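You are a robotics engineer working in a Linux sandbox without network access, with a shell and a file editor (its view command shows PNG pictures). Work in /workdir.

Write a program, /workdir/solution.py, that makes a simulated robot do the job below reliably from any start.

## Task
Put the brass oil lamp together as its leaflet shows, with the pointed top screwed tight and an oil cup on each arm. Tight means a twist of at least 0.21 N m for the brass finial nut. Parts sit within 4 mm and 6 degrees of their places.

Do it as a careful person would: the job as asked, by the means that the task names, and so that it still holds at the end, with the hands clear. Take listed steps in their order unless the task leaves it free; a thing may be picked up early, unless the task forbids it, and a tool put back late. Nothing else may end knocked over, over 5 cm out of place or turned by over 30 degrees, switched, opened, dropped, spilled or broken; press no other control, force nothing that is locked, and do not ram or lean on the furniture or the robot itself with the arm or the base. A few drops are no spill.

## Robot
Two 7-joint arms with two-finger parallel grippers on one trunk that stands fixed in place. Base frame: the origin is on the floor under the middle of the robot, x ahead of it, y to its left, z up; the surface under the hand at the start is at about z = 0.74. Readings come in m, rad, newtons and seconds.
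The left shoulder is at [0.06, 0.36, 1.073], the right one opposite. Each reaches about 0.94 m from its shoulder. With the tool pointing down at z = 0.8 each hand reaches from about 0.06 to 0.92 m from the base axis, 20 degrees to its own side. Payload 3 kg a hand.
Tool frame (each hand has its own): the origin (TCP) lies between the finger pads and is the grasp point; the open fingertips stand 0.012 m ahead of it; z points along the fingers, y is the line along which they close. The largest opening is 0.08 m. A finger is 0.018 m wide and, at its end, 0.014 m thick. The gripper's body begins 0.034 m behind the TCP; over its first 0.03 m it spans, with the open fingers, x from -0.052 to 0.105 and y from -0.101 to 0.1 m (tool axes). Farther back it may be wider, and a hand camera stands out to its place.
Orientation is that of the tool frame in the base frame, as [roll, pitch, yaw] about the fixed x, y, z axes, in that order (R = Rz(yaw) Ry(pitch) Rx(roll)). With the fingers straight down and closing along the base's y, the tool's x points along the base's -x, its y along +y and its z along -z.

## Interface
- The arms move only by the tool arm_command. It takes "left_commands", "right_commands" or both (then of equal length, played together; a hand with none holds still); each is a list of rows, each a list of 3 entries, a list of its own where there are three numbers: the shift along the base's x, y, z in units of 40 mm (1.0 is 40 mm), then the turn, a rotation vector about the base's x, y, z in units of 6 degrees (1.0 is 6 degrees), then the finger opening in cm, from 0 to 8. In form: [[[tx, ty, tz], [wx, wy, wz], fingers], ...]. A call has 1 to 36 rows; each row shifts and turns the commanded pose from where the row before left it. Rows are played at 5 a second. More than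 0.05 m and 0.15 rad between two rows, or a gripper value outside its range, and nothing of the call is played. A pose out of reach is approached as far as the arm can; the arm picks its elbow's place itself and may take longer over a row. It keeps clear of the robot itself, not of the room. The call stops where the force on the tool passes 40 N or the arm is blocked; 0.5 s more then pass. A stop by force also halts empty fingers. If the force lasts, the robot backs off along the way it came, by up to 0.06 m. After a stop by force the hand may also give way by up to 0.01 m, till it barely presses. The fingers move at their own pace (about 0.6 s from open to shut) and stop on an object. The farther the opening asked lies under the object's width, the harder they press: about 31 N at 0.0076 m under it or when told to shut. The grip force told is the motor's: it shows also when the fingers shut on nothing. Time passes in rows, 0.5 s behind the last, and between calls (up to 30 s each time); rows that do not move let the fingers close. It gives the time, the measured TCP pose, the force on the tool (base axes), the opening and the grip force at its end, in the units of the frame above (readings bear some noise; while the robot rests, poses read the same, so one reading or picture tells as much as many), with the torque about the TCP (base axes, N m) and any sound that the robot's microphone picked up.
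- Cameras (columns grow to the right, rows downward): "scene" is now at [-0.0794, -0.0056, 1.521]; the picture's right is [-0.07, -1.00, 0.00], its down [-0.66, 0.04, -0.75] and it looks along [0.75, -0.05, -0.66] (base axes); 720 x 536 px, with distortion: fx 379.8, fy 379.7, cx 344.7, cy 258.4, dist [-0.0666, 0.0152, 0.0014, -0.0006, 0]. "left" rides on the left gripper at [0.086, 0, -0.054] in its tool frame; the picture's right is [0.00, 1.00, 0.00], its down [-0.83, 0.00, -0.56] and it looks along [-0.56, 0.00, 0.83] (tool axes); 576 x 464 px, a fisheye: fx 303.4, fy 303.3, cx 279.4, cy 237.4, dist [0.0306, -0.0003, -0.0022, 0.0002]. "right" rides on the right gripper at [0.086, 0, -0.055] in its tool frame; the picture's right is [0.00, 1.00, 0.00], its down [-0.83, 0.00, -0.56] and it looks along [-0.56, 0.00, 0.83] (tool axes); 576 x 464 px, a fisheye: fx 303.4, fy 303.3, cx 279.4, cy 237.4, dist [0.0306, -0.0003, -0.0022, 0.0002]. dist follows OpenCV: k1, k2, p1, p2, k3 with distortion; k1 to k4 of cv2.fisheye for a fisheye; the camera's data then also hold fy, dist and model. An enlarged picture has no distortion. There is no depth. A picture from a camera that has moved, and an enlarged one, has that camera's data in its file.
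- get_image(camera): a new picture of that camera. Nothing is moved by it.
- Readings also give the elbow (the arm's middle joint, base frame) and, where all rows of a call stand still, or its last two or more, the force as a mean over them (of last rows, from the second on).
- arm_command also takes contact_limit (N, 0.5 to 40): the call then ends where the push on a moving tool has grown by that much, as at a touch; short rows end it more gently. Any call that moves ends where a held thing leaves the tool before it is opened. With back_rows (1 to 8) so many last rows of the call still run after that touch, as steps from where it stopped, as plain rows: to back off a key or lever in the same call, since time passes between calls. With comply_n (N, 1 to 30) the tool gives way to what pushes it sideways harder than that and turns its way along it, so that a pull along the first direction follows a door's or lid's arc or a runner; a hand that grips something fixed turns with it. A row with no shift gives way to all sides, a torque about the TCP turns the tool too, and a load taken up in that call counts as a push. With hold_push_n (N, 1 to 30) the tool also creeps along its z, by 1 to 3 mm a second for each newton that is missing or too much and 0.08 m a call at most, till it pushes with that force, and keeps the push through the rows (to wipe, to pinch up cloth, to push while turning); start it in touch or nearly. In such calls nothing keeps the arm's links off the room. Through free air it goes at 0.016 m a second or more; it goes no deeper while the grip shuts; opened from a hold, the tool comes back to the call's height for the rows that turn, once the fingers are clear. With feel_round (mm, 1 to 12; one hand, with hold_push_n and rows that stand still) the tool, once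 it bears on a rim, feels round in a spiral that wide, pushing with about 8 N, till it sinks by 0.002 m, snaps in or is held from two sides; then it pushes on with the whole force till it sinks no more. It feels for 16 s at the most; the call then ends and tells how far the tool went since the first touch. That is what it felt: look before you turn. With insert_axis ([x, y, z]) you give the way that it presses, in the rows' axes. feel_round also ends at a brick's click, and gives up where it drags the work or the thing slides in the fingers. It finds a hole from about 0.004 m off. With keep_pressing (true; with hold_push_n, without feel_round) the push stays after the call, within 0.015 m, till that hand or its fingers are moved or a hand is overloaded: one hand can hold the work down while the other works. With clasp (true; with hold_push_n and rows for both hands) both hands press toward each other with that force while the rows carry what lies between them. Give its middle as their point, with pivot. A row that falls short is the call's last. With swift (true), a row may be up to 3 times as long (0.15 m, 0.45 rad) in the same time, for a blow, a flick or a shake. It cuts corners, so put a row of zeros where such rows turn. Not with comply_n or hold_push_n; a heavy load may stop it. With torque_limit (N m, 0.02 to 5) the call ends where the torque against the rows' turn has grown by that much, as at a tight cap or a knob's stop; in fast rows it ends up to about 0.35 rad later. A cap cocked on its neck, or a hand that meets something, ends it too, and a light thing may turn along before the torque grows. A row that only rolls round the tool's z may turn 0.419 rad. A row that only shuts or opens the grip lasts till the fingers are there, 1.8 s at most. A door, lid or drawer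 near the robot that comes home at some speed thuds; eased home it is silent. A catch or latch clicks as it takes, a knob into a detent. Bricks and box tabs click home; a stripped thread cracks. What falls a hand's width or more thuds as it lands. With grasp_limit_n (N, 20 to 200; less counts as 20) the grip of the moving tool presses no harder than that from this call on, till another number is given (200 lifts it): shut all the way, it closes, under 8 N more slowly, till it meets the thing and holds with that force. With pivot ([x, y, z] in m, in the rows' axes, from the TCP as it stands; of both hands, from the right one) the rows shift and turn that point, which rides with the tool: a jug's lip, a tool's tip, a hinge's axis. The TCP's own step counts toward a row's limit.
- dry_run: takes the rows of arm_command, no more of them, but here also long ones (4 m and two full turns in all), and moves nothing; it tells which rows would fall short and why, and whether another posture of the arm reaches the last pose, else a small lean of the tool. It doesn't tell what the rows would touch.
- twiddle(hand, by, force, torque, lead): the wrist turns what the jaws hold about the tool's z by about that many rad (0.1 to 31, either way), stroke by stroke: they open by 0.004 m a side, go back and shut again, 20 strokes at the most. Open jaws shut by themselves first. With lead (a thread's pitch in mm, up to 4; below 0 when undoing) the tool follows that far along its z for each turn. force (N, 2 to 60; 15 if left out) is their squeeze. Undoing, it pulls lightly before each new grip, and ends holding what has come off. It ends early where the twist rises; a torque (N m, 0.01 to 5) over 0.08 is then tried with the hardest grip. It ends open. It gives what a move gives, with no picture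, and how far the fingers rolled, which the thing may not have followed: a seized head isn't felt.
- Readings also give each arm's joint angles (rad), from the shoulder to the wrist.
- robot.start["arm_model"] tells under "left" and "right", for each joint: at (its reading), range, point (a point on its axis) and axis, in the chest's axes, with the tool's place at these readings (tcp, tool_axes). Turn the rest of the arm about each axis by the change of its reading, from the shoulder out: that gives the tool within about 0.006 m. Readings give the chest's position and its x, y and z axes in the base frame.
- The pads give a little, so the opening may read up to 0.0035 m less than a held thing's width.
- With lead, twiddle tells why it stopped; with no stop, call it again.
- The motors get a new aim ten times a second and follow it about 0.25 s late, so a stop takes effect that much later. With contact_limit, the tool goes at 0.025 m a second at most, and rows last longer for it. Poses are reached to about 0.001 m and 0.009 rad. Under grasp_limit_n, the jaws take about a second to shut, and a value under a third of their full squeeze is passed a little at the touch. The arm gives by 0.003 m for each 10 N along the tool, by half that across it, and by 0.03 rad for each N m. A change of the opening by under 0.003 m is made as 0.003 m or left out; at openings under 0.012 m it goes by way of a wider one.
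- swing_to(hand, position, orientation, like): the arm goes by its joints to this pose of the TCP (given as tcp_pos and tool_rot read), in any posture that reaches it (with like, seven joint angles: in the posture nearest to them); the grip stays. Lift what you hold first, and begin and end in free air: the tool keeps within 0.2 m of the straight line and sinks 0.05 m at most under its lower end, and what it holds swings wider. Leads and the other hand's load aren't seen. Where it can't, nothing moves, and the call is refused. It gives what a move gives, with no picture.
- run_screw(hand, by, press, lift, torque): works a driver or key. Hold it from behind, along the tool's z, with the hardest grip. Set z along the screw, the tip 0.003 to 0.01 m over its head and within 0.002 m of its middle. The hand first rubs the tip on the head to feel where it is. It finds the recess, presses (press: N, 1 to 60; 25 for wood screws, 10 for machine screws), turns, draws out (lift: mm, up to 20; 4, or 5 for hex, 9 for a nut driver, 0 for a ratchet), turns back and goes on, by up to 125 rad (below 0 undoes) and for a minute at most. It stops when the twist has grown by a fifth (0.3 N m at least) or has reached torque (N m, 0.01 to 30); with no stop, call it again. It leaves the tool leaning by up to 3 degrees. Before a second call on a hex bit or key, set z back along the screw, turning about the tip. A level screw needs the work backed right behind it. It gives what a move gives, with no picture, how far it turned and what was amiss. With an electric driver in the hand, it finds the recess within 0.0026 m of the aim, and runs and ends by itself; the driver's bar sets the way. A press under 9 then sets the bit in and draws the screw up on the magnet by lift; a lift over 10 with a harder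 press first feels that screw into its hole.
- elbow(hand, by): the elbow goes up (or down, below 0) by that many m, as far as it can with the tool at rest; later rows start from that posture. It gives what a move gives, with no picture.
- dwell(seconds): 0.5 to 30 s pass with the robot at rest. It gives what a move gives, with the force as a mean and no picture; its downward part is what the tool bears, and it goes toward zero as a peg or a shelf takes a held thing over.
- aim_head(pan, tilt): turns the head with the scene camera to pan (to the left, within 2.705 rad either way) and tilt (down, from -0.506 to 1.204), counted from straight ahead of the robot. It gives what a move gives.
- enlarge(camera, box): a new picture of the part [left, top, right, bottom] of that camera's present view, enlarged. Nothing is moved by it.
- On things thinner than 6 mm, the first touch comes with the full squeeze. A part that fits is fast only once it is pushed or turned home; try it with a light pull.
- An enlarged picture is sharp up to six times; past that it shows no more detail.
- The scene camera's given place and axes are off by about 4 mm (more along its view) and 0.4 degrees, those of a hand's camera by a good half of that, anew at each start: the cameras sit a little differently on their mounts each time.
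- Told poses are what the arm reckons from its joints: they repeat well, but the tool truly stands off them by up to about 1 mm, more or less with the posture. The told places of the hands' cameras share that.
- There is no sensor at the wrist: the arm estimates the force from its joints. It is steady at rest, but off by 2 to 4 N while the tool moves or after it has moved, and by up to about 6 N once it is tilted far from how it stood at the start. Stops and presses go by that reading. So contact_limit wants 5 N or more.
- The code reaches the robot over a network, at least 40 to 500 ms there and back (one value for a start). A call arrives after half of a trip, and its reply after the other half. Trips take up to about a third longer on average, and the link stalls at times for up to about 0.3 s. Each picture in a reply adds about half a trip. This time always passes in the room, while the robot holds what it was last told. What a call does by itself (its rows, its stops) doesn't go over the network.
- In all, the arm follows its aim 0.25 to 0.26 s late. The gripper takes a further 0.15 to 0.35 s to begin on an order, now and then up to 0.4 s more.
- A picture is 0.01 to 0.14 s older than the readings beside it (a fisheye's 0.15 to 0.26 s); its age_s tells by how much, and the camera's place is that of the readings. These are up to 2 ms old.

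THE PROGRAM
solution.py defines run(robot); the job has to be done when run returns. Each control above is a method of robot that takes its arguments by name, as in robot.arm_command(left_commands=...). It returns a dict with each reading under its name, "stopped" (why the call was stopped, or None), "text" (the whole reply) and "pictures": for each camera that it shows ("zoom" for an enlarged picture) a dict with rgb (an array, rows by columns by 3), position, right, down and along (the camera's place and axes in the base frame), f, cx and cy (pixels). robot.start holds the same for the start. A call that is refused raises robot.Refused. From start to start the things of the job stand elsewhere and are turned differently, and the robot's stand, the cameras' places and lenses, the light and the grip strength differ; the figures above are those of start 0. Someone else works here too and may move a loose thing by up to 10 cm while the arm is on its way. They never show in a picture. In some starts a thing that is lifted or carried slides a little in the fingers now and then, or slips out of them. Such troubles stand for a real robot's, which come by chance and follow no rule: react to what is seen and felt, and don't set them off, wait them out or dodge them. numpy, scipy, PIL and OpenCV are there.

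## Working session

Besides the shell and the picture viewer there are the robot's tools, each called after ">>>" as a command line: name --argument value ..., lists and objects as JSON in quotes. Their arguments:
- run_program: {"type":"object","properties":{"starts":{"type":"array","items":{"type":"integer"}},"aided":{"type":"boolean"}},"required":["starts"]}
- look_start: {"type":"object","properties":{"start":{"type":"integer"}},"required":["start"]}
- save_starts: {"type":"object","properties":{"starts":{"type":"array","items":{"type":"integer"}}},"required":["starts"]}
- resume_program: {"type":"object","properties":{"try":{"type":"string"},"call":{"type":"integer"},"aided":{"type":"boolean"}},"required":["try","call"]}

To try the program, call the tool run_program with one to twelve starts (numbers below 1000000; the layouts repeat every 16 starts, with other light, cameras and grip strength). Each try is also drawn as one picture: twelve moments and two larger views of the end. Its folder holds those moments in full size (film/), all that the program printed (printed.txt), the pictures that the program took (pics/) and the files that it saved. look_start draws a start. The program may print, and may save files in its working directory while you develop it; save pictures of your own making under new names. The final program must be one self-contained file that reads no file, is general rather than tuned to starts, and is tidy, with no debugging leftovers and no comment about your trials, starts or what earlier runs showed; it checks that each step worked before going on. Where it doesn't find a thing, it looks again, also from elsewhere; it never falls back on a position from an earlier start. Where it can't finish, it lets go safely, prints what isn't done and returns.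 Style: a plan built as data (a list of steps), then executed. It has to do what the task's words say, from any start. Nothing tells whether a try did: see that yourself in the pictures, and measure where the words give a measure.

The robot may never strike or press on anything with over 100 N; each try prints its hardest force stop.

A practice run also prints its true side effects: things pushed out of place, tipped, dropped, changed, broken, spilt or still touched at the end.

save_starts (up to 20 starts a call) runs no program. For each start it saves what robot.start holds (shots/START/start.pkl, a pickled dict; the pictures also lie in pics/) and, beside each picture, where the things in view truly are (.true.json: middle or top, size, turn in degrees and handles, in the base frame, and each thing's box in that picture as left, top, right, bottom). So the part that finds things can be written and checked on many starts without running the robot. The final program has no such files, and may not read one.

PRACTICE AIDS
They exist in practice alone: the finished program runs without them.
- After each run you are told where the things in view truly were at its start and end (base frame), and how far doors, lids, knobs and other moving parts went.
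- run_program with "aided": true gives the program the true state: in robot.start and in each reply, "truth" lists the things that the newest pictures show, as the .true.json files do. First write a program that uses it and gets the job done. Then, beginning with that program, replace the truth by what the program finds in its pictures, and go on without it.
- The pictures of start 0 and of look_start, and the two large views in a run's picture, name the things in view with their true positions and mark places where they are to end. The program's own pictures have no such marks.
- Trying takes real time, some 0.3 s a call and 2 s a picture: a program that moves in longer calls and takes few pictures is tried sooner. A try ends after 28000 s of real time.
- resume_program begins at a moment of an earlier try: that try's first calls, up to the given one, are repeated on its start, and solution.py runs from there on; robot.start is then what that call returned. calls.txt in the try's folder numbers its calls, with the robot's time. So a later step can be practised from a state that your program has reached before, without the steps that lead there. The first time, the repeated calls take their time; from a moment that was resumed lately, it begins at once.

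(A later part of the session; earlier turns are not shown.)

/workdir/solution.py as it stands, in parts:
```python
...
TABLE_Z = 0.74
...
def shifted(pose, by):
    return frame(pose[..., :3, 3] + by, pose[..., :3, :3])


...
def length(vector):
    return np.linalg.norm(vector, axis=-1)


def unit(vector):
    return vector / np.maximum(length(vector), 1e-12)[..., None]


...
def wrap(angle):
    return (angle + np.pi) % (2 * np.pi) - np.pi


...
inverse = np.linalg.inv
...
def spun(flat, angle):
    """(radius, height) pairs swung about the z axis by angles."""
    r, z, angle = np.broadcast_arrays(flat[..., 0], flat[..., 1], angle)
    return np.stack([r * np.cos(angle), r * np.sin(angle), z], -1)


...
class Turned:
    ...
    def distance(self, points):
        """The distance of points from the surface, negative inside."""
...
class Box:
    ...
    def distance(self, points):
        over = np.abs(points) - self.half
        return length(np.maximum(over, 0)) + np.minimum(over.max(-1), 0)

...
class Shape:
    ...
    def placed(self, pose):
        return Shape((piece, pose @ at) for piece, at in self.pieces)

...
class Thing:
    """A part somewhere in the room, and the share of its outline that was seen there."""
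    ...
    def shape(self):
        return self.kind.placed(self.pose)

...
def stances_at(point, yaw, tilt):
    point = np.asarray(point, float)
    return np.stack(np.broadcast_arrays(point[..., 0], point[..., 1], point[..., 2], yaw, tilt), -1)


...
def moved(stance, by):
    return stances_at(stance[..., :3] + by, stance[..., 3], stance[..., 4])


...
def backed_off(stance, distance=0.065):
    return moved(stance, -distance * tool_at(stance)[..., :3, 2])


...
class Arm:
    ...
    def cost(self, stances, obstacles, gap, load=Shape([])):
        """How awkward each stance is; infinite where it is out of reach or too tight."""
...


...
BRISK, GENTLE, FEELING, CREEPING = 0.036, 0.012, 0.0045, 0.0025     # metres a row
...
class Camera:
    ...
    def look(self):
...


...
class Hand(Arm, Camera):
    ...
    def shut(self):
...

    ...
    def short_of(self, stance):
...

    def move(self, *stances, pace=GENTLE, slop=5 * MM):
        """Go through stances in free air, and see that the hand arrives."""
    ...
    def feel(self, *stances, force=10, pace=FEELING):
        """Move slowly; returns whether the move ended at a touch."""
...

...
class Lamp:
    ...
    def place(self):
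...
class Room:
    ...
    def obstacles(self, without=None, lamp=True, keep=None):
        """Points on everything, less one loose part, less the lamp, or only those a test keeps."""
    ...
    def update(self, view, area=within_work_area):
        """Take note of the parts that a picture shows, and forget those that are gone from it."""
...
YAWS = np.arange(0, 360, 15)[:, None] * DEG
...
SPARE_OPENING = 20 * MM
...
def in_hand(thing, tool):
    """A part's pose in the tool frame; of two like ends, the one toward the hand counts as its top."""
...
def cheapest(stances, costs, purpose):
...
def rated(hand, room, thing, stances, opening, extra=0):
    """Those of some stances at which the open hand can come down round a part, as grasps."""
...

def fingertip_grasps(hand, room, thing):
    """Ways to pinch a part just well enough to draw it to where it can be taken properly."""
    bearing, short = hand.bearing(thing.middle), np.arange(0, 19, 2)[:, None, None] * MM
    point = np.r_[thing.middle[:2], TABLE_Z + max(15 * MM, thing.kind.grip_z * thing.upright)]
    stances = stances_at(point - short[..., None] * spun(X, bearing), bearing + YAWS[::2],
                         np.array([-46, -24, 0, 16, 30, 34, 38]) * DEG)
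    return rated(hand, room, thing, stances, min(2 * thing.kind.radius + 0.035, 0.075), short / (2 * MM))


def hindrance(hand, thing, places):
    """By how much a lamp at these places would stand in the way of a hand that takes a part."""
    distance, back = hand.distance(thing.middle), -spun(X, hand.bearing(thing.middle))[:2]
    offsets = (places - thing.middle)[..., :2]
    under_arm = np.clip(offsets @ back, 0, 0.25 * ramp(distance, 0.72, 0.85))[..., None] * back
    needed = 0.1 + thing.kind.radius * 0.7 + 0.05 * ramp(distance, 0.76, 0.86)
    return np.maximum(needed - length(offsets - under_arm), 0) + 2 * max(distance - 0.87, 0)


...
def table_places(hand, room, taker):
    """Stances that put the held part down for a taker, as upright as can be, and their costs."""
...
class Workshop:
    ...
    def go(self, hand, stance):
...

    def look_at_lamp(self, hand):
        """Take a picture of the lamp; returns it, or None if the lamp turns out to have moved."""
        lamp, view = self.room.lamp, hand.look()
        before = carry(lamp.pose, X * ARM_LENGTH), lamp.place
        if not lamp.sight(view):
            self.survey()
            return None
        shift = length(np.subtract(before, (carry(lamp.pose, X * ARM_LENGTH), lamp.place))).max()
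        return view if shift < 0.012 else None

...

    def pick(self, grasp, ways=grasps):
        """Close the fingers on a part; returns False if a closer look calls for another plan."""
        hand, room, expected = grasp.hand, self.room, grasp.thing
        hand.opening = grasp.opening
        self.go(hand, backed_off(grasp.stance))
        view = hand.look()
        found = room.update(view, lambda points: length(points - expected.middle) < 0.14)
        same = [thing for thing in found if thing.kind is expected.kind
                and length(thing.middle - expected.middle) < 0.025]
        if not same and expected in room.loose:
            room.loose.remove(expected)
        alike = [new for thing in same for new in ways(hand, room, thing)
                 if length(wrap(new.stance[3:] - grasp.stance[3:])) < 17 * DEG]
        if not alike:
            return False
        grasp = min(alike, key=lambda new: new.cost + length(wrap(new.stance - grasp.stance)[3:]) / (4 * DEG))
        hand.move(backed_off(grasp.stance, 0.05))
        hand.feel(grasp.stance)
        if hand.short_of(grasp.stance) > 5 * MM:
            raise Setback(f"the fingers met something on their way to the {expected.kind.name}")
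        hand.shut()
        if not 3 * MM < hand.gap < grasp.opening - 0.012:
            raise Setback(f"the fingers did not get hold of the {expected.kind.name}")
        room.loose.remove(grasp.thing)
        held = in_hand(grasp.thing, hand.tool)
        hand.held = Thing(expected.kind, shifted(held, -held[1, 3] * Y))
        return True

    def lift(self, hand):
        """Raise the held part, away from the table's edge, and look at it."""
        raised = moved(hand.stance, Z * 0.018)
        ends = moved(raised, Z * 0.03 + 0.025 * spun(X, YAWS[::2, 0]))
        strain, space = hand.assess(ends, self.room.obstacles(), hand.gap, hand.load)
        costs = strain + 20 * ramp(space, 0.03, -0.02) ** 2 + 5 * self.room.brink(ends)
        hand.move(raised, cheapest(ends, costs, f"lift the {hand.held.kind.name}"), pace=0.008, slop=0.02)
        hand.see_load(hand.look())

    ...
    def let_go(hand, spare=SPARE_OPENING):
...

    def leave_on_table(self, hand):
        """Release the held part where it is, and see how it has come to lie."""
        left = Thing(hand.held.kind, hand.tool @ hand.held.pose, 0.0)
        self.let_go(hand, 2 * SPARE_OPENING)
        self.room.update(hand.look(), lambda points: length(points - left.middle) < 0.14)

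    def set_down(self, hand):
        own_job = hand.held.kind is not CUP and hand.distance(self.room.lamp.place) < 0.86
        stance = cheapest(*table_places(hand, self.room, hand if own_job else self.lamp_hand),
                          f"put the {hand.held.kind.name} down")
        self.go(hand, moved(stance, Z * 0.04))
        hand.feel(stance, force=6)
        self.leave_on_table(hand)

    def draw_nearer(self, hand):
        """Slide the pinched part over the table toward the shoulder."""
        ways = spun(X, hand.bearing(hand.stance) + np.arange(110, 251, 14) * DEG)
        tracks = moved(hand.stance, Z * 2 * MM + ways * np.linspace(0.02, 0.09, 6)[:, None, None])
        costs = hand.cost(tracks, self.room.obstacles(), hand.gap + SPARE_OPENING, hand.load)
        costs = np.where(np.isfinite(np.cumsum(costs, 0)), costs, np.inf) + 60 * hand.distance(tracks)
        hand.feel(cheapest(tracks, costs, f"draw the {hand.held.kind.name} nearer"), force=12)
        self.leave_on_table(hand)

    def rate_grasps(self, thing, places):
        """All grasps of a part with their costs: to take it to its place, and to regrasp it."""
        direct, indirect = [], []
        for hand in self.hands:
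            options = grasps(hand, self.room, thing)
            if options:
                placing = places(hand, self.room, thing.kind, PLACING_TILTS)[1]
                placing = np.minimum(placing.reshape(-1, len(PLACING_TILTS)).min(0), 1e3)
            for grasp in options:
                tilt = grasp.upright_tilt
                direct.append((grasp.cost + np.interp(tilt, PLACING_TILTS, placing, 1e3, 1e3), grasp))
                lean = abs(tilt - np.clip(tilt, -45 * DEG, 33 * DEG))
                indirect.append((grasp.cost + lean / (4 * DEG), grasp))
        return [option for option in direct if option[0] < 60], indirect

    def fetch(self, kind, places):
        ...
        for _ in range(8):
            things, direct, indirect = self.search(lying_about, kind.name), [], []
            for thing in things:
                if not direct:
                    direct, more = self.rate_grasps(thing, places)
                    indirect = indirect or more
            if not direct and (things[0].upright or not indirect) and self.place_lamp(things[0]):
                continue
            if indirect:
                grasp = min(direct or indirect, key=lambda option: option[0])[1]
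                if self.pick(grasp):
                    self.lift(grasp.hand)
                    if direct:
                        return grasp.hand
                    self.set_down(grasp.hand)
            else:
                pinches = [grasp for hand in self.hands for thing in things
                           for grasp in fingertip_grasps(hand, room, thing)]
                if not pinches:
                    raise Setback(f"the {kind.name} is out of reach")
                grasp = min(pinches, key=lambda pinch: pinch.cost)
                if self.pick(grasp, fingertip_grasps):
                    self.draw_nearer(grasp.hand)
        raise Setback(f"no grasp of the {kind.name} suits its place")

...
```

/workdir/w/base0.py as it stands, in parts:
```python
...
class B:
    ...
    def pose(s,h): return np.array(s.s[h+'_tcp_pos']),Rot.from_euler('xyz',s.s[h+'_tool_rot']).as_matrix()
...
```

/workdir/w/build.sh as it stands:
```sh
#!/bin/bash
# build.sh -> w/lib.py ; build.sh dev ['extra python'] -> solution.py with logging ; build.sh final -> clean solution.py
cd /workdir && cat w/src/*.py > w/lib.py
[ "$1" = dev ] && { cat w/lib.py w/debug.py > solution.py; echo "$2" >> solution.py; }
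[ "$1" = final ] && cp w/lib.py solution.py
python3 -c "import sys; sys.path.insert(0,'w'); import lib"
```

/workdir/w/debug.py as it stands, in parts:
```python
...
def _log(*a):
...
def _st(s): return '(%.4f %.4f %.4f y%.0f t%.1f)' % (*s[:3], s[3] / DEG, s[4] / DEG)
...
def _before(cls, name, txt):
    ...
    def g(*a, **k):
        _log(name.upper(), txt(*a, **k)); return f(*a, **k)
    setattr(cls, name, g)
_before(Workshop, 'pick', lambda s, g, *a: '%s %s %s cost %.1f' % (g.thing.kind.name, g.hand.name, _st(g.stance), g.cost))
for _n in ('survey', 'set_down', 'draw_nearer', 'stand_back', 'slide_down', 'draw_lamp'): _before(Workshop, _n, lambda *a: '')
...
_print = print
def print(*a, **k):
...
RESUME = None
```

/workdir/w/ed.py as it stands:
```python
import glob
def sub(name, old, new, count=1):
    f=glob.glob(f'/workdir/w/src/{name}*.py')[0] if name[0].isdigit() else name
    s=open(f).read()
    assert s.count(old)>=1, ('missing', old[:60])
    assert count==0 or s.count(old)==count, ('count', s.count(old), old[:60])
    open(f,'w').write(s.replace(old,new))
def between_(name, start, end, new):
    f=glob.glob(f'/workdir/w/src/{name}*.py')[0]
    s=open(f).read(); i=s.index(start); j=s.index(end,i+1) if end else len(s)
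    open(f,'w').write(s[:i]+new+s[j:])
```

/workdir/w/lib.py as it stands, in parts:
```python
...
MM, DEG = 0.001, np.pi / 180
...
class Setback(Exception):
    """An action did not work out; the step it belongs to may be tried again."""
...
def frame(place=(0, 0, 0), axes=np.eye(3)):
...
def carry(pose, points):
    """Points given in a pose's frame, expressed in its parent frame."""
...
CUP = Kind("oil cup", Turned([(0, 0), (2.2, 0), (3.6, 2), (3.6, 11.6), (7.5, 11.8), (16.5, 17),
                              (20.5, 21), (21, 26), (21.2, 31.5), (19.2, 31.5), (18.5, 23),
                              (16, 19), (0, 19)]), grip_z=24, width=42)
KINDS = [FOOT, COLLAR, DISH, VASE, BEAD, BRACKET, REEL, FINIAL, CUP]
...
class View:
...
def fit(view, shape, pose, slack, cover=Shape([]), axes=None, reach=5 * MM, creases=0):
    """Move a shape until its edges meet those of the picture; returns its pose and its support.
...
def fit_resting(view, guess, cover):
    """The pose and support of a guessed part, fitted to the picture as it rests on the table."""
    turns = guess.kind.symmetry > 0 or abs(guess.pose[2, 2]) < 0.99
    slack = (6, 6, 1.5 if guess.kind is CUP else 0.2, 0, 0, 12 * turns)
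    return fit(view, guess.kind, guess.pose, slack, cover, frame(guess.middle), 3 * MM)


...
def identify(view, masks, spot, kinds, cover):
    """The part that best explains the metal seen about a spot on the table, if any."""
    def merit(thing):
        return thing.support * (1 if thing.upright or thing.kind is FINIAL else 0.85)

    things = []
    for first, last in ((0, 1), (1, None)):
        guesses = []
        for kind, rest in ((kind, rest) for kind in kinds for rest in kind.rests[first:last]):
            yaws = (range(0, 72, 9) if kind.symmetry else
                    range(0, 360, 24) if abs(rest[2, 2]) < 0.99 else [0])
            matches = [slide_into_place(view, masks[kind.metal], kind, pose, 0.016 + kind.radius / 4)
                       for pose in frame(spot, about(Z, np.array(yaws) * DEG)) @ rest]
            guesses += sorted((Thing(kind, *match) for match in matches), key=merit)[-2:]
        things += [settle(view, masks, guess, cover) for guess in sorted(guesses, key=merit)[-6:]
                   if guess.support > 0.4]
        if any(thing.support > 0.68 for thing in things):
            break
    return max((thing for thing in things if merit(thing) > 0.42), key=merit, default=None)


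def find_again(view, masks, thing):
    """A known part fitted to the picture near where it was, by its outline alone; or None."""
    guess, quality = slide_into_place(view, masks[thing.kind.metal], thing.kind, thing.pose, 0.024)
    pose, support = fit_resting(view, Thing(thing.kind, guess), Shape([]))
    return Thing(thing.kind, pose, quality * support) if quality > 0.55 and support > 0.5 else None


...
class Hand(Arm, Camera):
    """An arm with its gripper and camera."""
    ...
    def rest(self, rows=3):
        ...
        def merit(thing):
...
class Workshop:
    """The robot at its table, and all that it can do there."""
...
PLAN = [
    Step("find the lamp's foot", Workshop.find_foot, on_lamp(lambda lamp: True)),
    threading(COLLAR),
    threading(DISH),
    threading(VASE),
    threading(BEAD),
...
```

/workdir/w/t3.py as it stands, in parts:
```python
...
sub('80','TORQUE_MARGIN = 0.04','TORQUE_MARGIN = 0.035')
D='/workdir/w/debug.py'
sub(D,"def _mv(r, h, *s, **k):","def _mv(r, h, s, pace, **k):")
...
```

```bash
cd /workdir/w; cat > e2.py <<'E'
from ed import *
sub('30','''    turns = guess.kind.symmetry > 0 or abs(guess.pose[2, 2]) < 0.99
    slack = (6, 6, 1.5 if guess.kind is CUP else 0.2, 0, 0, 12 * turns)
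    return fit(view, guess.kind, guess.pose, slack, cover, frame(guess.middle), 3 * MM)
''','''    lying = abs(guess.pose[2, 2]) < 0.99
    slack = (6, 6, 1.5 if guess.kind is CUP else 0.2 + 0.6 * lying, 0, 0, 12 * (lying or guess.kind.symmetry > 0))
    return fit(view, guess.kind, guess.pose, slack, cover, frame(guess.middle), 3 * MM)
''')
sub('30',"if merit(thing) > 0.42), key=merit","if thing.support > 0.42), key=merit")
sub('30',"if quality > 0.55 and support > 0.5 else None","if quality > 0.55 and support > (0.5 if quality < 0.75 else 0.38) else None")
E
python3 e2.py; cat >> debug.py <<'E'

# deliberate drops, to exercise the recovery
DROP_P = 0; DROP_KINDS = None
_rng = np.random.default_rng(); _dropped = Counter(); _due = {}
_lift = Workshop.lift
def _lift2(s, h):
    k = h.held.kind
    _due.clear()
    if _rng.random() < DROP_P and _dropped[k] < (3 if k is CUP else 1) and (DROP_KINDS is None or k in DROP_KINDS): _due[h.name] = int(_rng.integers(6, 42))
    return _lift(s, h)
Workshop.lift = _lift2
_play = Hand.play
def _play2(h, shifts, turns, **o):
    if h.held and h.name in _due and not o:
        n = _due[h.name]; _due[h.name] -= len(shifts)
        if n < min(len(shifts), 33):
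            del _due[h.name]; k = h.held.kind; _dropped[k] += 1
            rows = [[(a / 0.04).tolist(), (b / (6 * DEG)).tolist(), 0 if i < n else 100 * h.gap + 0.7] for i, (a, b) in enumerate(zip(shifts, turns))][:n + 3]
            h.link('arm_command', **{h.name + '_commands': rows}); h.held = None; h.rest()
            _log('DROPPED', k.name, _st(h.stance)); _print('DROP', k.name)
            raise Setback('dropped')
    return _play(h, shifts, turns, **o)
Hand.play = _play2
E
./build.sh; python3 - <<'E'
import sys; sys.path.insert(0,'/workdir/w')
from lib import *
for k in KINDS: print(k.name,[(round(float(np.degrees(np.arccos(r[2,2])))),round(float(carry(r,k.middle)[2]*1000),1)) for r in k.rests], k.lying_grip_z)
E
```

```text
foot [(0, 21.0)] 0.013000000000000001
bell collar [(0, 13.0), (180, 13.0), (117, 16.5)] 0.013000000000000001
drip dish [(0, 13.0)] 0.013000000000000001
vase stem [(0, 25.0), (99, 17.6), (180, 25.0)] 0.02
ball bead [(0, 13.0), (90, 17.0), (51, 16.7)] 0.013000000000000001
bracket [(0, 12.0)] 0.013000000000000001
reel stem [(0, 16.0), (90, 15.0)] 0.016
finial [(0, 26.0), (105, 12.1)] 0.017
oil cup [(0, 15.8), (180, 15.8), (49, 12.0)] 0.025500000000000002
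```

```bash
cd /workdir/w; cat > e3.py <<'E'
from ed import *
between_('70','def fingertip_grasps','def hindrance','''def fingertip_grasps(hand, room, thing):
    """Ways to pinch a far part, or to set the shut fingers on a wide one's near edge, so as to
    draw it to where it can be taken properly."""
    kind, bearing = thing.kind, hand.bearing(thing.middle)
    point, way, opening = thing.middle, -spun(X, bearing), min(2 * kind.radius + 0.035, 0.075)
    height, short = max(15 * MM, kind.grip_z * thing.upright), np.arange(0, 19, 2)[:, None, None] * MM
    if 2 * kind.radius > opening:
        edge = min(thing.shape.surface, key=hand.distance)
        point, way, opening, height = edge + 12 * MM * unit(thing.middle - edge), Z, 0.0, 15 * MM
    stances = stances_at(np.r_[point[:2], TABLE_Z + height] + short[..., None] * way,
                         bearing + YAWS[::2], np.array([-46, -24, 0, 16, 30, 34, 38]) * DEG)
    return rated(hand, room, thing, stances, opening, short / (2 * MM))


''')
between_('80','    def pick(','    def lift','''    def reach_for(self, grasp, ways):
        """Bring the fingers to a part; returns the grasp as a closer look has corrected it, or
        None if that look calls for another plan."""
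        hand, room, expected = grasp.hand, self.room, grasp.thing
        hand.opening = grasp.opening
        self.go(hand, backed_off(grasp.stance))
        found = self.look_about(hand, expected.middle)
        same = [thing for thing in found if thing.kind is expected.kind
                and length(thing.middle - expected.middle) < 0.025]
        if not same and expected in room.loose:
            room.loose.remove(expected)
        alike = [new for thing in same for new in ways(hand, room, thing)
                 if length(wrap(new.stance[3:] - grasp.stance[3:])) < 17 * DEG]
        if not alike:
            return None
        grasp = min(alike, key=lambda new: new.cost + length(wrap(new.stance - grasp.stance)[3:]) / (4 * DEG))
        hand.move(backed_off(grasp.stance, 0.05))
        hand.feel(grasp.stance)
        if hand.short_of(grasp.stance) > 5 * MM:
            raise Setback(f"the fingers met something on their way to the {expected.kind.name}")
        room.loose.remove(grasp.thing)
        return grasp

    @staticmethod
    def grip(grasp):
        hand, kind = grasp.hand, grasp.thing.kind
        hand.shut()
        if not 3 * MM < hand.gap < grasp.opening - 0.012:
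            raise Setback(f"the fingers did not get hold of the {kind.name}")
        held = in_hand(grasp.thing, hand.tool)
        hand.held = Thing(kind, shifted(held, -held[1, 3] * Y))

''')
between_('80','    def leave_on_table','    def rate_grasps','''    def set_down(self, hand):
        """Put the held part on the table, and see how it has come to lie."""
        own_job = hand.held.kind is not CUP and hand.distance(self.room.lamp.place) < 0.86
        stance = cheapest(*table_places(hand, self.room, hand if own_job else self.lamp_hand),
                          f"put the {hand.held.kind.name} down")
        self.go(hand, moved(stance, Z * 0.04))
        hand.feel(stance, force=6)
        self.let_go(hand, 2 * SPARE_OPENING)
        self.look_about(hand, stance[:3])

    def draw_nearer(self, grasp):
        """Slide a part over the table toward the shoulder, pinched or under the fingertips."""
        hand, thing = grasp.hand, grasp.thing
        if grasp.opening:
            self.grip(grasp)
        else:
            hand.feel(moved(hand.stance, Z * -4 * MM), force=6, pace=CREEPING)
        ways = spun(X, hand.bearing(hand.stance) + np.arange(110, 251, 14) * DEG)
        tracks = moved(hand.stance, ways * np.linspace(0.02, 0.09, 6)[:, None, None]
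                       + Z * (2 * MM if hand.held else -1.2 * MM))
        costs = hand.cost(tracks, self.room.obstacles(), hand.gap + SPARE_OPENING,
                          thing.shape.placed(inverse(hand.tool)))
        costs = np.where(np.isfinite(np.cumsum(costs, 0)), costs, np.inf) + 60 * hand.distance(tracks)
        end = cheapest(tracks, costs, f"draw the {thing.kind.name} nearer")
        hand.feel(end, force=14)
        self.let_go(hand, 2 * SPARE_OPENING * bool(hand.held))
        self.look_about(hand, end[:3])

''')
between_('80','''            if indirect:
                grasp = min(direct''','''        raise Setback(f"no grasp of''','''            if indirect:
                chosen = min(direct or indirect, key=lambda option: option[0])[1]
                if grasp := self.reach_for(chosen, grasps):
                    self.grip(grasp)
                    self.lift(grasp.hand)
                    if direct:
                        return grasp.hand
                    self.set_down(grasp.hand)
            else:
                pinches = [grasp for hand in self.hands for thing in things
                           for grasp in fingertip_grasps(hand, room, thing)]
                if not pinches:
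                    raise Setback(f"the {kind.name} is out of reach")
                if grasp := self.reach_for(min(pinches, key=lambda pinch: pinch.cost), fingertip_grasps):
                    self.draw_nearer(grasp)
''')
sub('80','''    def look_at_lamp(self''','''    def look_about(self, hand, place):
        """Take note of the parts that a hand's camera shows around a place."""
        return self.room.update(hand.look(), lambda points: length(points - place) < 0.14)

    def look_at_lamp(self''')
sub('/workdir/w/debug.py',"_before(Workshop, 'pick',","_before(Workshop, 'reach_for',")
sub('/workdir/w/debug.py',"_log(name.upper(), txt","_log(name.upper().replace('REACH_FOR', 'PICK'), txt")
E
python3 e3.py; ./build.sh dev 'TRIES_PER_STEP=3'; python3 -m pyflakes ../solution.py 2>&1 | head; python3 -c "import sys; sys.path.insert(0,'.'); import lib"; grep -n 'c44 p10\|c128 p28' ../runs/024_start107/log.txt ../runs/024_start105/log.txt | cut -c1-120 | head -4; sed -n 42,47p ../runs/024_start107/calls.txt | cut -c1-150
```

```text
python3.13: No module named pyflakes
../runs/024_start107/log.txt:53: 134.3 c44 p10   sight True [0.726 0.036 0.74 ] yaw 0.0 sup 0.52 ERR [-0.7 -0.9 -0. ] tt
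../runs/024_start107/log.txt:54: 134.3 c44 p10   better_stands []
../runs/024_start107/log.txt:55: 134.3 c44 p10 PICK drip dish left (0.9193 0.1585 0.7590 y-13 t34.0) cost 10.8
../runs/024_start105/log.txt:150: 310.5 c128 p28   evidence ball bead 0.56 ERR [-0.2  1.2  0. ] tt 0
42 131.8 s arm_command
43 134.3 s arm_command
44 134.5 s get_image
45 141.1 s arm_command
46 147.1 s arm_command
47 147.3 s get_image
```

```bash
cd /workdir/w; cat > rs.sh <<'E'
#!/bin/bash
# rs.sh RUN PIC NSTEPS [extra]: dev build that resumes and runs so many pending steps
cd /workdir/w; ./build.sh dev "TRIES_PER_STEP=3; RESUME=('$1',$2)
_i3=Workshop.__init__
def _i4(s,r):
    _i3(s,r); PLAN[:]=[p for p in PLAN if not p.done(s)][:$3]
Workshop.__init__=_i4
$4"
E
chmod +x rs.sh; ./rs.sh 024_start107 16 1
```

```text
(no output)
```

>>> resume_program --try "024_start107" --call 58 --aided true

```text
start 107: the program ran to its end; ended at 250 s after 31 calls; force stops 0; side effects: none; picture: runs/025_start107/film.png
truly, at the start (base frame, m): brass lamp foot middle [0.754, 0.064, 0.859], turned 173.0 degrees; brass bell collar middle [0.55, 0.095, 0.753], turned 93.0 degrees; brass drip dish middle [0.918, 0.229, 0.753], turned -106.0 degrees; brass vase stem middle [0.652, 0.179, 0.765], turned -144.0 degrees; copper ball bead middle [0.726, 0.218, 0.753], turned -56.0 degrees; five-armed brass bracket middle [0.739, -0.113, 0.752], turned 3.0 degrees; copper reel stem middle [0.664, 0.296, 0.756], turned -46.0 degrees; brass oil cup middle [0.623, 0.021, 0.758], turned -179.0 degrees; brass oil cup middle [0.638, 0.095, 0.755], turned 12.0 degrees; brass oil cup middle [0.55, 0.003, 0.755], turned -33.0 degrees; brass oil cup middle [0.754, -0.309, 0.755], turned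 92.0 degrees; brass oil cup middle [0.543, -0.283, 0.755], turned -67.0 degrees; brass finial nut middle [0.74, 0.428, 0.752], turned -158.0 degrees; drilled cup rail middle [0.626, -0.123, 0.747], turned -89.0 degrees
truly, at the end (base frame, m): brass lamp foot middle [0.727, 0.037, 0.859], turned 172.0 degrees; brass bell collar middle [0.726, 0.036, 0.795], turned 126.0 degrees; brass drip dish middle [0.727, 0.037, 0.821], turned 148.0 degrees; brass vase stem middle [0.652, 0.179, 0.765], turned -144.0 degrees; copper ball bead middle [0.726, 0.218, 0.753], turned -56.0 degrees; five-armed brass bracket middle [0.739, -0.113, 0.752], turned 3.0 degrees; copper reel stem middle [0.664, 0.296, 0.756], turned -46.0 degrees; brass oil cup middle [0.623, 0.021, 0.758], turned -179.0 degrees; brass oil cup middle [0.638, 0.095, 0.755], turned 12.0 degrees; brass oil cup middle [0.55, 0.003, 0.755], turned -33.0 degrees; brass oil cup middle [0.754, -0.309, 0.755], turned 92.0 degrees; brass oil cup middle [0.543, -0.283, 0.755], turned -67.0 degrees; brass finial nut middle [0.74, 0.428, 0.752], turned -158.0 degrees; drilled cup rail middle [0.626, -0.123, 0.747], turned -89.0 degrees; oil lamp leaflet middle [0.994, -0.143, 0.873], turned -94.0 degrees
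The lamp is assembled.
```

```bash
cd /workdir; cut -c1-150 runs/025_start107/log.txt | grep -v ELBOW | head -48; w/build.sh dev 'TRIES_PER_STEP=4; DROP_P=0.55'
```

```text
 173.7 c0 p-1 mount [array([ 4.6, -0.7, -4.1]), array([-1.2, -1.2, -0.9])]
 173.7 c0 p-1 ## Next: put the drip dish on the rod.
 173.7 c0 p-1   better_stands []
 173.7 c0 p-1 PICK drip dish left (0.9033 0.1603 0.7590 y-13 t34.0) cost 3.0
 181.1 c1 p-1   move l (0.8669 0.1686 0.8131 y-13 t34.2) off [-1.  -0.   0.2] F [-1.3 -0.5  1.7] gap 0.0 q [ 0.1  1.1  0.2  1.3 -0.4  0.2  0.3]
 181.1 c2 p0   found drip dish [0.949 0.151] 0.63
 185.0 c3 p0   move l (0.8768 0.1673 0.7998 y-13 t34.1) off [-0.2  0.3 -0.6] F [-0.9 -0.3  1.8] gap 0.0
 188.3 c4 p0   move l (0.9046 0.1605 0.7593 y-13 t33.6) off [ 0.4 -0.1  0.3] F [-1.  -0.8  1.9] gap 0.0
 188.3 c4 p0 DRAW_NEARER 
 189.6 c5 p0   move l (0.9056 0.1599 0.7584 y-13 t33.9) off [ 1.  -0.6  3.1] F [ 0.3 -1.5  5.9] gap 0.0
 194.7 c6 p0   move l (0.8740 0.2429 0.7566 y-13 t34.1) off [ 0.2 -1.2 -0.6] F [ 0.4 -4.2  6.7] gap 0.0
 198.4 c8 p0   move l (0.8383 0.2525 0.8071 y-13 t33.9) off [-0.4  1.1 -3.3] F [-1.1  0.9  0.1] gap 0.0
 198.4 c9 p1   found drip dish [0.907 0.226] 0.66
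 198.4 c9 p1 PICK drip dish left (0.9068 0.2257 0.7590 y345 t32.0) cost 0.5
 203.0 c10 p1   move l (0.8727 0.2347 0.8141 y-15 t32.0) off [-0.8  0.1 -0. ] F [-1.9 -1.1  0.3] gap 0.0465 q [-0.1  1.1  0.3  1.3 -0.4  0.2  0.1]
 204.2 c12 p2   found drip dish [0.907 0.226] 0.68
 207.0 c13 p2   move l (0.8808 0.2339 0.8018 y-15 t31.9) off [-0.5  1.   0.4] F [-0.8  0.6  1.9] gap 0.0465
 210.3 c14 p2   move l (0.9074 0.2260 0.7580 y-15 t31.9) off [ 0.5 -0.1 -1. ] F [-1.2  2.   0.3] gap 0.0465
 212.1 c15 p2   shut 0.0257 34.3 [-0.8  0.6  0.2]
 214.7 c16 p2   move l (0.8952 0.2473 0.8058 y-15 t31.9) off [ 0.5 -0.1 -0.9] F [-1.1 -1.4 -0.5] gap 0.0257
 214.7 c17 p3   load drip dish sup 0.71 padin [ 0.3  0.4 18.4] uptilt 31.7 ERR [-0.1 -0.1  0.4] tt 0
 220.5 c18 p3   move l (0.6674 0.0844 1.0225 y-105 t32.0) off [-0.2  0.3  0.5] F [-1.4 -1.2 -3. ] gap 0.0257 q [-0.6  0.7  1.1  1.7 -0.1  1.  -1.4]
 223.1 c21 p4   sight True [0.727 0.038 0.74 ] yaw 0.0 sup 0.72 ERR [ 0.1  0.8 -0. ] tt 0
 223.1 c21 p4   load drip dish sup 0.69 padin [-0.  -0.2 18.4] uptilt 31.6 ERR [0.7 0.2 0.7] tt 0
 223.1 c21 p4   bearing 0.3
 226.2 c22 p4   move l (0.7265 0.0379 1.0096 y-105 t31.8) off [-0.4  0.1  0.2] F [-1.9 -0.1 -2.9] gap 0.0257
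 227.2 c24 p5   load drip dish sup 0.69 padin [ 0.4  0.2 18.5] uptilt 31.7 ERR [0.3 1.2 0.1] tt 0
 227.2 c24 p5   bearing -0.2
 228.7 c25 p5   move l (0.7278 0.0385 1.0092 y-105 t31.5) off [ 0.4  0.1 -0.3] F [-2.7 -0.9 -2.7] gap 0.0257
 228.7 c25 p5   lined up True [0.727 0.039 0.74 ] ERR [ 0.2  1.8 -0. ] tt 0
 234.2 c26 p5   move l (0.7275 0.0376 0.9544 y-105 t31.5) off [-0.3 -0.9  0.5] F [-3.7 -3.9 -1.4] gap 0.0257
 234.2 c26 p5 SLIDE_DOWN 
 238.5 c27 p5   move l (0.7276 0.0380 0.9549 y-105 t54.1) off [0.1 0.5 0.3] F [-1.5  0.1 -2.7] gap 0.0248
 245.3 c28 p5   move l (0.7278 0.0381 0.8276 y-105 t54.1) off [ 0.2  0.1 -0.4] F [-1.9  0.  -2.5] gap 0.0248
 249.1 c30 p5   move l (0.7409 0.0884 0.8660 y-105 t54.1) off [-0.7 -0.5  0.2] F [-1.8 -3.  -1.8] gap 0.0455
 249.1 c31 p6   evidence drip dish 0.54 ERR [ 0.2  1.8 -0. ] tt 0
 249.1 c31 p6 ## The lamp is assembled.
 249.1 c31 p6 real 80.57461404800415 cpu 8.210523561
```

>>> run_program --starts '[105,10,6,200,201,203]' --aided true

```text
start 105: the program ran to its end; ended at 668 s after 163 calls; force stops 0; side effects: lamp dish on the floor; picture: runs/026_start105/film.png
truly, at the start (base frame, m): brass lamp foot middle [0.748, 0.014, 0.859], turned -1.0 degrees; brass bell collar middle [0.671, 0.266, 0.753], turned -14.0 degrees; brass drip dish middle [0.787, 0.208, 0.753], turned 168.0 degrees; brass vase stem middle [0.59, 0.161, 0.765], turned -1.0 degrees; copper ball bead middle [0.946, 0.388, 0.753], turned 162.0 degrees; five-armed brass bracket middle [0.747, -0.25, 0.752], turned -179.0 degrees; copper reel stem middle [0.684, 0.396, 0.756], turned -152.0 degrees; brass oil cup middle [0.559, -0.191, 0.755], turned -80.0 degrees; brass oil cup middle [0.574, 0.097, 0.755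], turned -78.0 degrees; brass oil cup middle [0.551, -0.274, 0.755], turned 167.0 degrees; brass oil cup middle [0.776, -0.116, 0.755], turned 27.0 degrees; brass oil cup middle [0.697, -0.119, 0.755], turned 110.0 degrees; brass finial nut middle [0.741, 0.317, 0.752], turned 128.0 degrees; drilled cup rail middle [0.62, -0.131, 0.747], turned -90.0 degrees; oil lamp leaflet middle [1.047, -0.138, 0.873], turned -75.0 degrees
truly, at the end (base frame, m): brass lamp foot middle [0.748, 0.014, 0.859], turned -1.0 degrees; brass bell collar middle [0.749, 0.014, 0.795], turned -68.0 degrees; brass drip dish middle [0.28, -0.213, 0.013], turned -168.0 degrees; brass vase stem middle [0.59, 0.161, 0.765], turned -1.0 degrees; copper ball bead middle [0.946, 0.388, 0.753], turned 162.0 degrees; five-armed brass bracket middle [0.747, -0.25, 0.752], turned -179.0 degrees; copper reel stem middle [0.684, 0.396, 0.756], turned -152.0 degrees; brass oil cup middle [0.559, -0.191, 0.755], turned -80.0 degrees; brass oil cup middle [0.574, 0.097, 0.755], turned -78.0 degrees; brass oil cup middle [0.551, -0.274, 0.755], turned 167.0 degrees; brass oil cup middle [0.776, -0.116, 0.755], turned 27.0 degrees; brass oil cup middle [0.697, -0.119, 0.755], turned 110.0 degrees; brass finial nut middle [0.741, 0.317, 0.752], turned 128.0 degrees
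DROP drip dish
Setback: dropped.
Setback: the drip dish is nowhere to be seen.
Setback: the drip dish is nowhere to be seen.
Setback: the drip dish is nowhere to be seen.
Not done: put the drip dish on the rod; put the vase stem on the rod; put the ball bead on the rod; draw the lamp within easy reach; put the bracket on the rod; put the reel stem on the rod; put the finial on the rod; screw the finial tight; put oil cup 1 on its arm; put oil cup 2 on its arm; put oil cup 3 on its arm; put oil cup 4 on its arm; put oil cup 5 on its arm; stand back and check the lamp.

start 10: the program ran to its end; ended at 731 s after 227 calls; force stops 0; side effects: none; picture: runs/026_start10/film.png
truly, at the start (base frame, m): brass lamp foot middle [0.76, -0.094, 0.859], turned -177.0 degrees; brass bell collar middle [0.681, 0.274, 0.753], turned 115.0 degrees; brass drip dish middle [0.848, 0.086, 0.753], turned -94.0 degrees; brass vase stem middle [0.621, 0.055, 0.765], turned 138.0 degrees; copper ball bead middle [0.886, 0.21, 0.753], turned -52.0 degrees; five-armed brass bracket middle [0.854, -0.279, 0.752], turned 78.0 degrees; copper reel stem middle [0.743, 0.178, 0.756], turned 152.0 degrees; brass oil cup middle [0.549, -0.124, 0.755], turned -101.0 degrees; brass oil cup middle [0.543, -0.369, 0.755], turned 65.0 degrees; brass oil cup middle [0.584, -0.529, 0.755], turned 40.0 degrees; brass oil cup middle [0.73, -0.523, 0.755], turned -117.0 degrees; brass oil cup middle [0.691, -0.389, 0.755], turned 174.0 degrees; brass finial nut middle [0.631, 0.168, 0.752], turned -150.0 degrees; drilled cup rail middle [0.62, -0.281, 0.747], turned -90.0 degrees
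truly, at the end (base frame, m): brass lamp foot middle [0.74, -0.1, 0.859], turned -176.0 degrees; brass bell collar middle [0.81, 0.025, 0.756], turned -17.0 degrees; brass drip dish middle [0.848, 0.087, 0.753], turned -94.0 degrees; brass vase stem middle [0.621, 0.055, 0.765], turned 138.0 degrees; copper ball bead middle [0.886, 0.21, 0.753], turned -52.0 degrees; five-armed brass bracket middle [0.854, -0.279, 0.752], turned 78.0 degrees; copper reel stem middle [0.743, 0.178, 0.756], turned 152.0 degrees; brass oil cup middle [0.549, -0.124, 0.755], turned -101.0 degrees; brass oil cup middle [0.543, -0.369, 0.755], turned 65.0 degrees; brass oil cup middle [0.584, -0.529, 0.755], turned 40.0 degrees; brass oil cup middle [0.73, -0.523, 0.755], turned -117.0 degrees; brass oil cup middle [0.691, -0.389, 0.755], turned 174.0 degrees; brass finial nut middle [0.631, 0.168, 0.752], turned -150.0 degrees
DROP bell collar
Setback: dropped.
Setback: no grasp of the bell collar suits its place.
Setback: no grasp of the bell collar suits its place.
Setback: no grasp of the bell collar suits its place.
Not done: put the bell collar on the rod; put the drip dish on the rod; put the vase stem on the rod; put the ball bead on the rod; draw the lamp within easy reach; put the bracket on the rod; put the reel stem on the rod; put the finial on the rod; screw the finial tight; put oil cup 1 on its arm; put oil cup 2 on its arm; put oil cup 3 on its arm; put oil cup 4 on its arm; put oil cup 5 on its arm; stand back and check the lamp.

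start 6: the program ran to its end; ended at 1665 s after 625 calls; force stops 0; side effects: none; picture: runs/026_start6/film.png
truly, at the start (base frame, m): brass lamp foot middle [0.749, -0.07, 0.859], turned 169.0 degrees; brass bell collar middle [0.55, -0.128, 0.753], turned 158.0 degrees; brass drip dish middle [0.754, 0.113, 0.753], turned 107.0 degrees; brass vase stem middle [0.617, 0.006, 0.765], turned -17.0 degrees; copper ball bead middle [0.756, 0.239, 0.753], turned -73.0 degrees; five-armed brass bracket middle [0.812, -0.283, 0.752], turned -117.0 degrees; copper reel stem middle [0.692, 0.246, 0.756], turned 5.0 degrees; brass oil cup middle [0.577, 0.119, 0.755], turned -31.0 degrees; brass oil cup middle [0.66, -0.486, 0.755], turned 92.0 degrees; brass oil cup middle [0.85, -0.454, 0.755], turned -52.0 degrees; brass oil cup middle [0.55, -0.343, 0.755], turned 73.0 degrees; brass oil cup middle [0.548, -0.22, 0.755], turned 126.0 degrees; brass finial nut middle [0.858, 0.239, 0.752], turned 78.0 degrees; drilled cup rail middle [0.62, -0.281, 0.747], turned -90.0 degrees
truly, at the end (base frame, m): brass lamp foot middle [0.701, -0.063, 0.859], turned 136.0 degrees; brass bell collar middle [0.701, -0.063, 0.795], turned 109.0 degrees; brass drip dish middle [0.701, -0.063, 0.821], turned 63.0 degrees; brass vase stem middle [0.701, -0.063, 0.859], turned -75.0 degrees; copper ball bead middle [0.701, -0.063, 0.897], turned -162.0 degrees; five-armed brass bracket middle [0.706, -0.067, 0.922], turned -131.0 degrees; copper reel stem middle [0.702, -0.063, 0.95], turned 138.0 degrees; brass oil cup middle [0.687, -0.003, 0.926], turned -46.0 degrees; brass oil cup middle [0.749, -0.104, 0.926], turned 153.0 degrees; brass oil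 cup middle [0.677, -0.121, 0.925], turned 8.0 degrees; brass oil cup middle [0.754, -0.031, 0.926], turned 118.0 degrees; brass oil cup middle [0.639, -0.058, 0.925], turned 97.0 degrees; brass finial nut middle [0.701, -0.063, 0.992], turned 16.0 degrees
DROP ball bead
Setback: dropped.
Setback: the ball bead does not go onto the rod.
Setback: the ball bead does not go onto the rod.
DROP bracket
Setback: dropped.
DROP reel stem
Setback: dropped.
DROP finial
Setback: dropped.
The lamp is assembled.

start 200: the program ran to its end; ended at 810 s after 221 calls; force stops 0; side effects: none; picture: runs/026_start200/film.png
truly, at the start (base frame, m): brass lamp foot middle [0.78, -0.029, 0.859], turned 96.0 degrees; brass bell collar middle [0.714, 0.295, 0.753], turned -7.0 degrees; brass drip dish middle [0.904, 0.14, 0.753], turned -168.0 degrees; brass vase stem middle [0.735, 0.194, 0.765], turned 124.0 degrees; copper ball bead middle [0.565, 0.163, 0.753], turned 61.0 degrees; five-armed brass bracket middle [0.754, -0.235, 0.752], turned 36.0 degrees; copper reel stem middle [0.539, -0.002, 0.756], turned -17.0 degrees; brass oil cup middle [0.78, -0.381, 0.755], turned -86.0 degrees; brass oil cup middle [0.633, 0.047, 0.755], turned -113.0 degrees; brass oil cup middle [0.558, -0.425, 0.755], turned 95.0 degrees; brass oil cup middle [0.582, -0.501, 0.755], turned 31.0 degrees; brass oil cup middle [0.688, -0.48, 0.755], turned 99.0 degrees; brass finial nut middle [0.763, 0.108, 0.752], turned -109.0 degrees; drilled cup rail middle [0.62, -0.281, 0.747], turned -90.0 degrees
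truly, at the end (base frame, m): brass lamp foot middle [0.7, -0.086, 0.859], turned 97.0 degrees; brass bell collar middle [0.811, 0.025, 0.756], turned -43.0 degrees; brass drip dish middle [0.904, 0.14, 0.753], turned -168.0 degrees; brass vase stem middle [0.735, 0.194, 0.765], turned 124.0 degrees; copper ball bead middle [0.565, 0.163, 0.753], turned 61.0 degrees; five-armed brass bracket middle [0.754, -0.235, 0.752], turned 36.0 degrees; copper reel stem middle [0.539, -0.002, 0.756], turned -17.0 degrees; brass oil cup middle [0.78, -0.381, 0.755], turned -86.0 degrees; brass oil cup middle [0.633, 0.047, 0.755], turned -113.0 degrees; brass oil cup middle [0.558, -0.425, 0.755], turned 95.0 degrees; brass oil cup middle [0.582, -0.501, 0.755], turned 31.0 degrees; brass oil cup middle [0.688, -0.48, 0.755], turned 99.0 degrees; brass finial nut middle [0.763, 0.108, 0.752], turned -109.0 degrees
DROP bell collar
Setback: dropped.
Setback: no grasp of the bell collar suits its place.
Setback: no grasp of the bell collar suits its place.
Setback: no grasp of the bell collar suits its place.
Not done: put the bell collar on the rod; put the drip dish on the rod; put the vase stem on the rod; put the ball bead on the rod; draw the lamp within easy reach; put the bracket on the rod; put the reel stem on the rod; put the finial on the rod; screw the finial tight; put oil cup 1 on its arm; put oil cup 2 on its arm; put oil cup 3 on its arm; put oil cup 4 on its arm; put oil cup 5 on its arm; stand back and check the lamp.

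start 201: the program ran to its end; ended at 864 s after 288 calls; force stops 0; side effects: none; picture: runs/026_start201/film.png
truly, at the start (base frame, m): brass lamp foot middle [0.748, 0.014, 0.859], turned -1.0 degrees; brass bell collar middle [0.671, 0.266, 0.753], turned -14.0 degrees; brass drip dish middle [0.787, 0.208, 0.753], turned 168.0 degrees; brass vase stem middle [0.59, 0.161, 0.765], turned -1.0 degrees; copper ball bead middle [0.946, 0.388, 0.753], turned 162.0 degrees; five-armed brass bracket middle [0.747, -0.25, 0.752], turned -179.0 degrees; copper reel stem middle [0.684, 0.396, 0.756], turned -152.0 degrees; brass oil cup middle [0.559, -0.191, 0.755], turned -80.0 degrees; brass oil cup middle [0.574, 0.097, 0.755], turned -78.0 degrees; brass oil cup middle [0.551, -0.274, 0.755], turned 167.0 degrees; brass oil cup middle [0.776, -0.116, 0.755], turned 27.0 degrees; brass oil cup middle [0.697, -0.119, 0.755], turned 110.0 degrees; brass finial nut middle [0.741, 0.317, 0.752], turned 128.0 degrees; drilled cup rail middle [0.62, -0.131, 0.747], turned -90.0 degrees
truly, at the end (base frame, m): brass lamp foot middle [0.749, 0.015, 0.859], turned -1.0 degrees; brass bell collar middle [0.748, 0.015, 0.795], turned -68.0 degrees; brass drip dish middle [0.654, -0.03, 0.766], turned 160.0 degrees; brass vase stem middle [0.59, 0.161, 0.765], turned -1.0 degrees; copper ball bead middle [0.946, 0.388, 0.753], turned 162.0 degrees; five-armed brass bracket middle [0.747, -0.25, 0.752], turned -179.0 degrees; copper reel stem middle [0.684, 0.396, 0.756], turned -152.0 degrees; brass oil cup middle [0.559, -0.191, 0.755], turned -80.0 degrees; brass oil cup middle [0.574, 0.097, 0.755], turned -78.0 degrees; brass oil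 cup middle [0.551, -0.274, 0.755], turned 167.0 degrees; brass oil cup middle [0.776, -0.116, 0.755], turned 27.0 degrees; brass oil cup middle [0.697, -0.119, 0.755], turned 110.0 degrees; brass finial nut middle [0.741, 0.317, 0.752], turned 128.0 degrees
DROP bell collar
Setback: dropped.
DROP drip dish
Setback: dropped.
Setback: no grasp of the drip dish suits its place.
Setback: no grasp of the drip dish suits its place.
Setback: no grasp of the drip dish suits its place.
Not done: put the drip dish on the rod; put the vase stem on the rod; put the ball bead on the rod; draw the lamp within easy reach; put the bracket on the rod; put the reel stem on the rod; put the finial on the rod; screw the finial tight; put oil cup 1 on its arm; put oil cup 2 on its arm; put oil cup 3 on its arm; put oil cup 4 on its arm; put oil cup 5 on its arm; stand back and check the lamp.

start 203: the program ran to its end; ended at 969 s after 238 calls; force stops 0; side effects: none; picture: runs/026_start203/film.png
truly, at the start (base frame, m): brass lamp foot middle [0.754, 0.064, 0.859], turned 173.0 degrees; brass bell collar middle [0.55, 0.095, 0.753], turned 93.0 degrees; brass drip dish middle [0.918, 0.229, 0.753], turned -106.0 degrees; brass vase stem middle [0.652, 0.179, 0.765], turned -144.0 degrees; copper ball bead middle [0.726, 0.218, 0.753], turned -56.0 degrees; five-armed brass bracket middle [0.739, -0.113, 0.752], turned 3.0 degrees; copper reel stem middle [0.664, 0.296, 0.756], turned -46.0 degrees; brass oil cup middle [0.623, 0.021, 0.758], turned -179.0 degrees; brass oil cup middle [0.638, 0.095, 0.755], turned 12.0 degrees; brass oil cup middle [0.55, 0.003, 0.755], turned -33.0 degrees; brass oil cup middle [0.754, -0.309, 0.755], turned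 92.0 degrees; brass oil cup middle [0.543, -0.283, 0.755], turned -67.0 degrees; brass finial nut middle [0.74, 0.428, 0.752], turned -158.0 degrees; drilled cup rail middle [0.626, -0.123, 0.747], turned -89.0 degrees
truly, at the end (base frame, m): brass lamp foot middle [0.7, -0.022, 0.859], turned 173.0 degrees; brass bell collar middle [0.7, -0.022, 0.795], turned 127.0 degrees; brass drip dish middle [0.705, 0.124, 0.753], turned 106.0 degrees; brass vase stem middle [0.648, 0.188, 0.765], turned -137.0 degrees; copper ball bead middle [0.727, 0.217, 0.753], turned -54.0 degrees; five-armed brass bracket middle [0.744, -0.135, 0.752], turned -3.0 degrees; copper reel stem middle [0.664, 0.296, 0.756], turned -46.0 degrees; brass oil cup middle [0.61, 0.02, 0.758], turned -176.0 degrees; brass oil cup middle [0.603, 0.081, 0.753], turned -5.0 degrees; brass oil cup middle [0.55, 0.003, 0.755], turned -33.0 degrees; brass oil cup middle [0.754, -0.309, 0.755], turned 92.0 degrees; brass oil cup middle [0.543, -0.283, 0.755], turned -67.0 degrees; brass finial nut middle [0.74, 0.428, 0.752], turned -158.0 degrees
DROP drip dish
Setback: dropped.
Setback: the hand finds no stance to draw the drip dish nearer.
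Setback: no grasp of the drip dish suits its place.
Setback: no grasp of the drip dish suits its place.
Not done: put the drip dish on the rod; put the vase stem on the rod; put the ball bead on the rod; draw the lamp within easy reach; put the bracket on the rod; put the reel stem on the rod; put the finial on the rod; screw the finial tight; put oil cup 1 on its arm; put oil cup 2 on its arm; put oil cup 3 on its arm; put oil cup 4 on its arm; put oil cup 5 on its arm; stand back and check the lamp.
```

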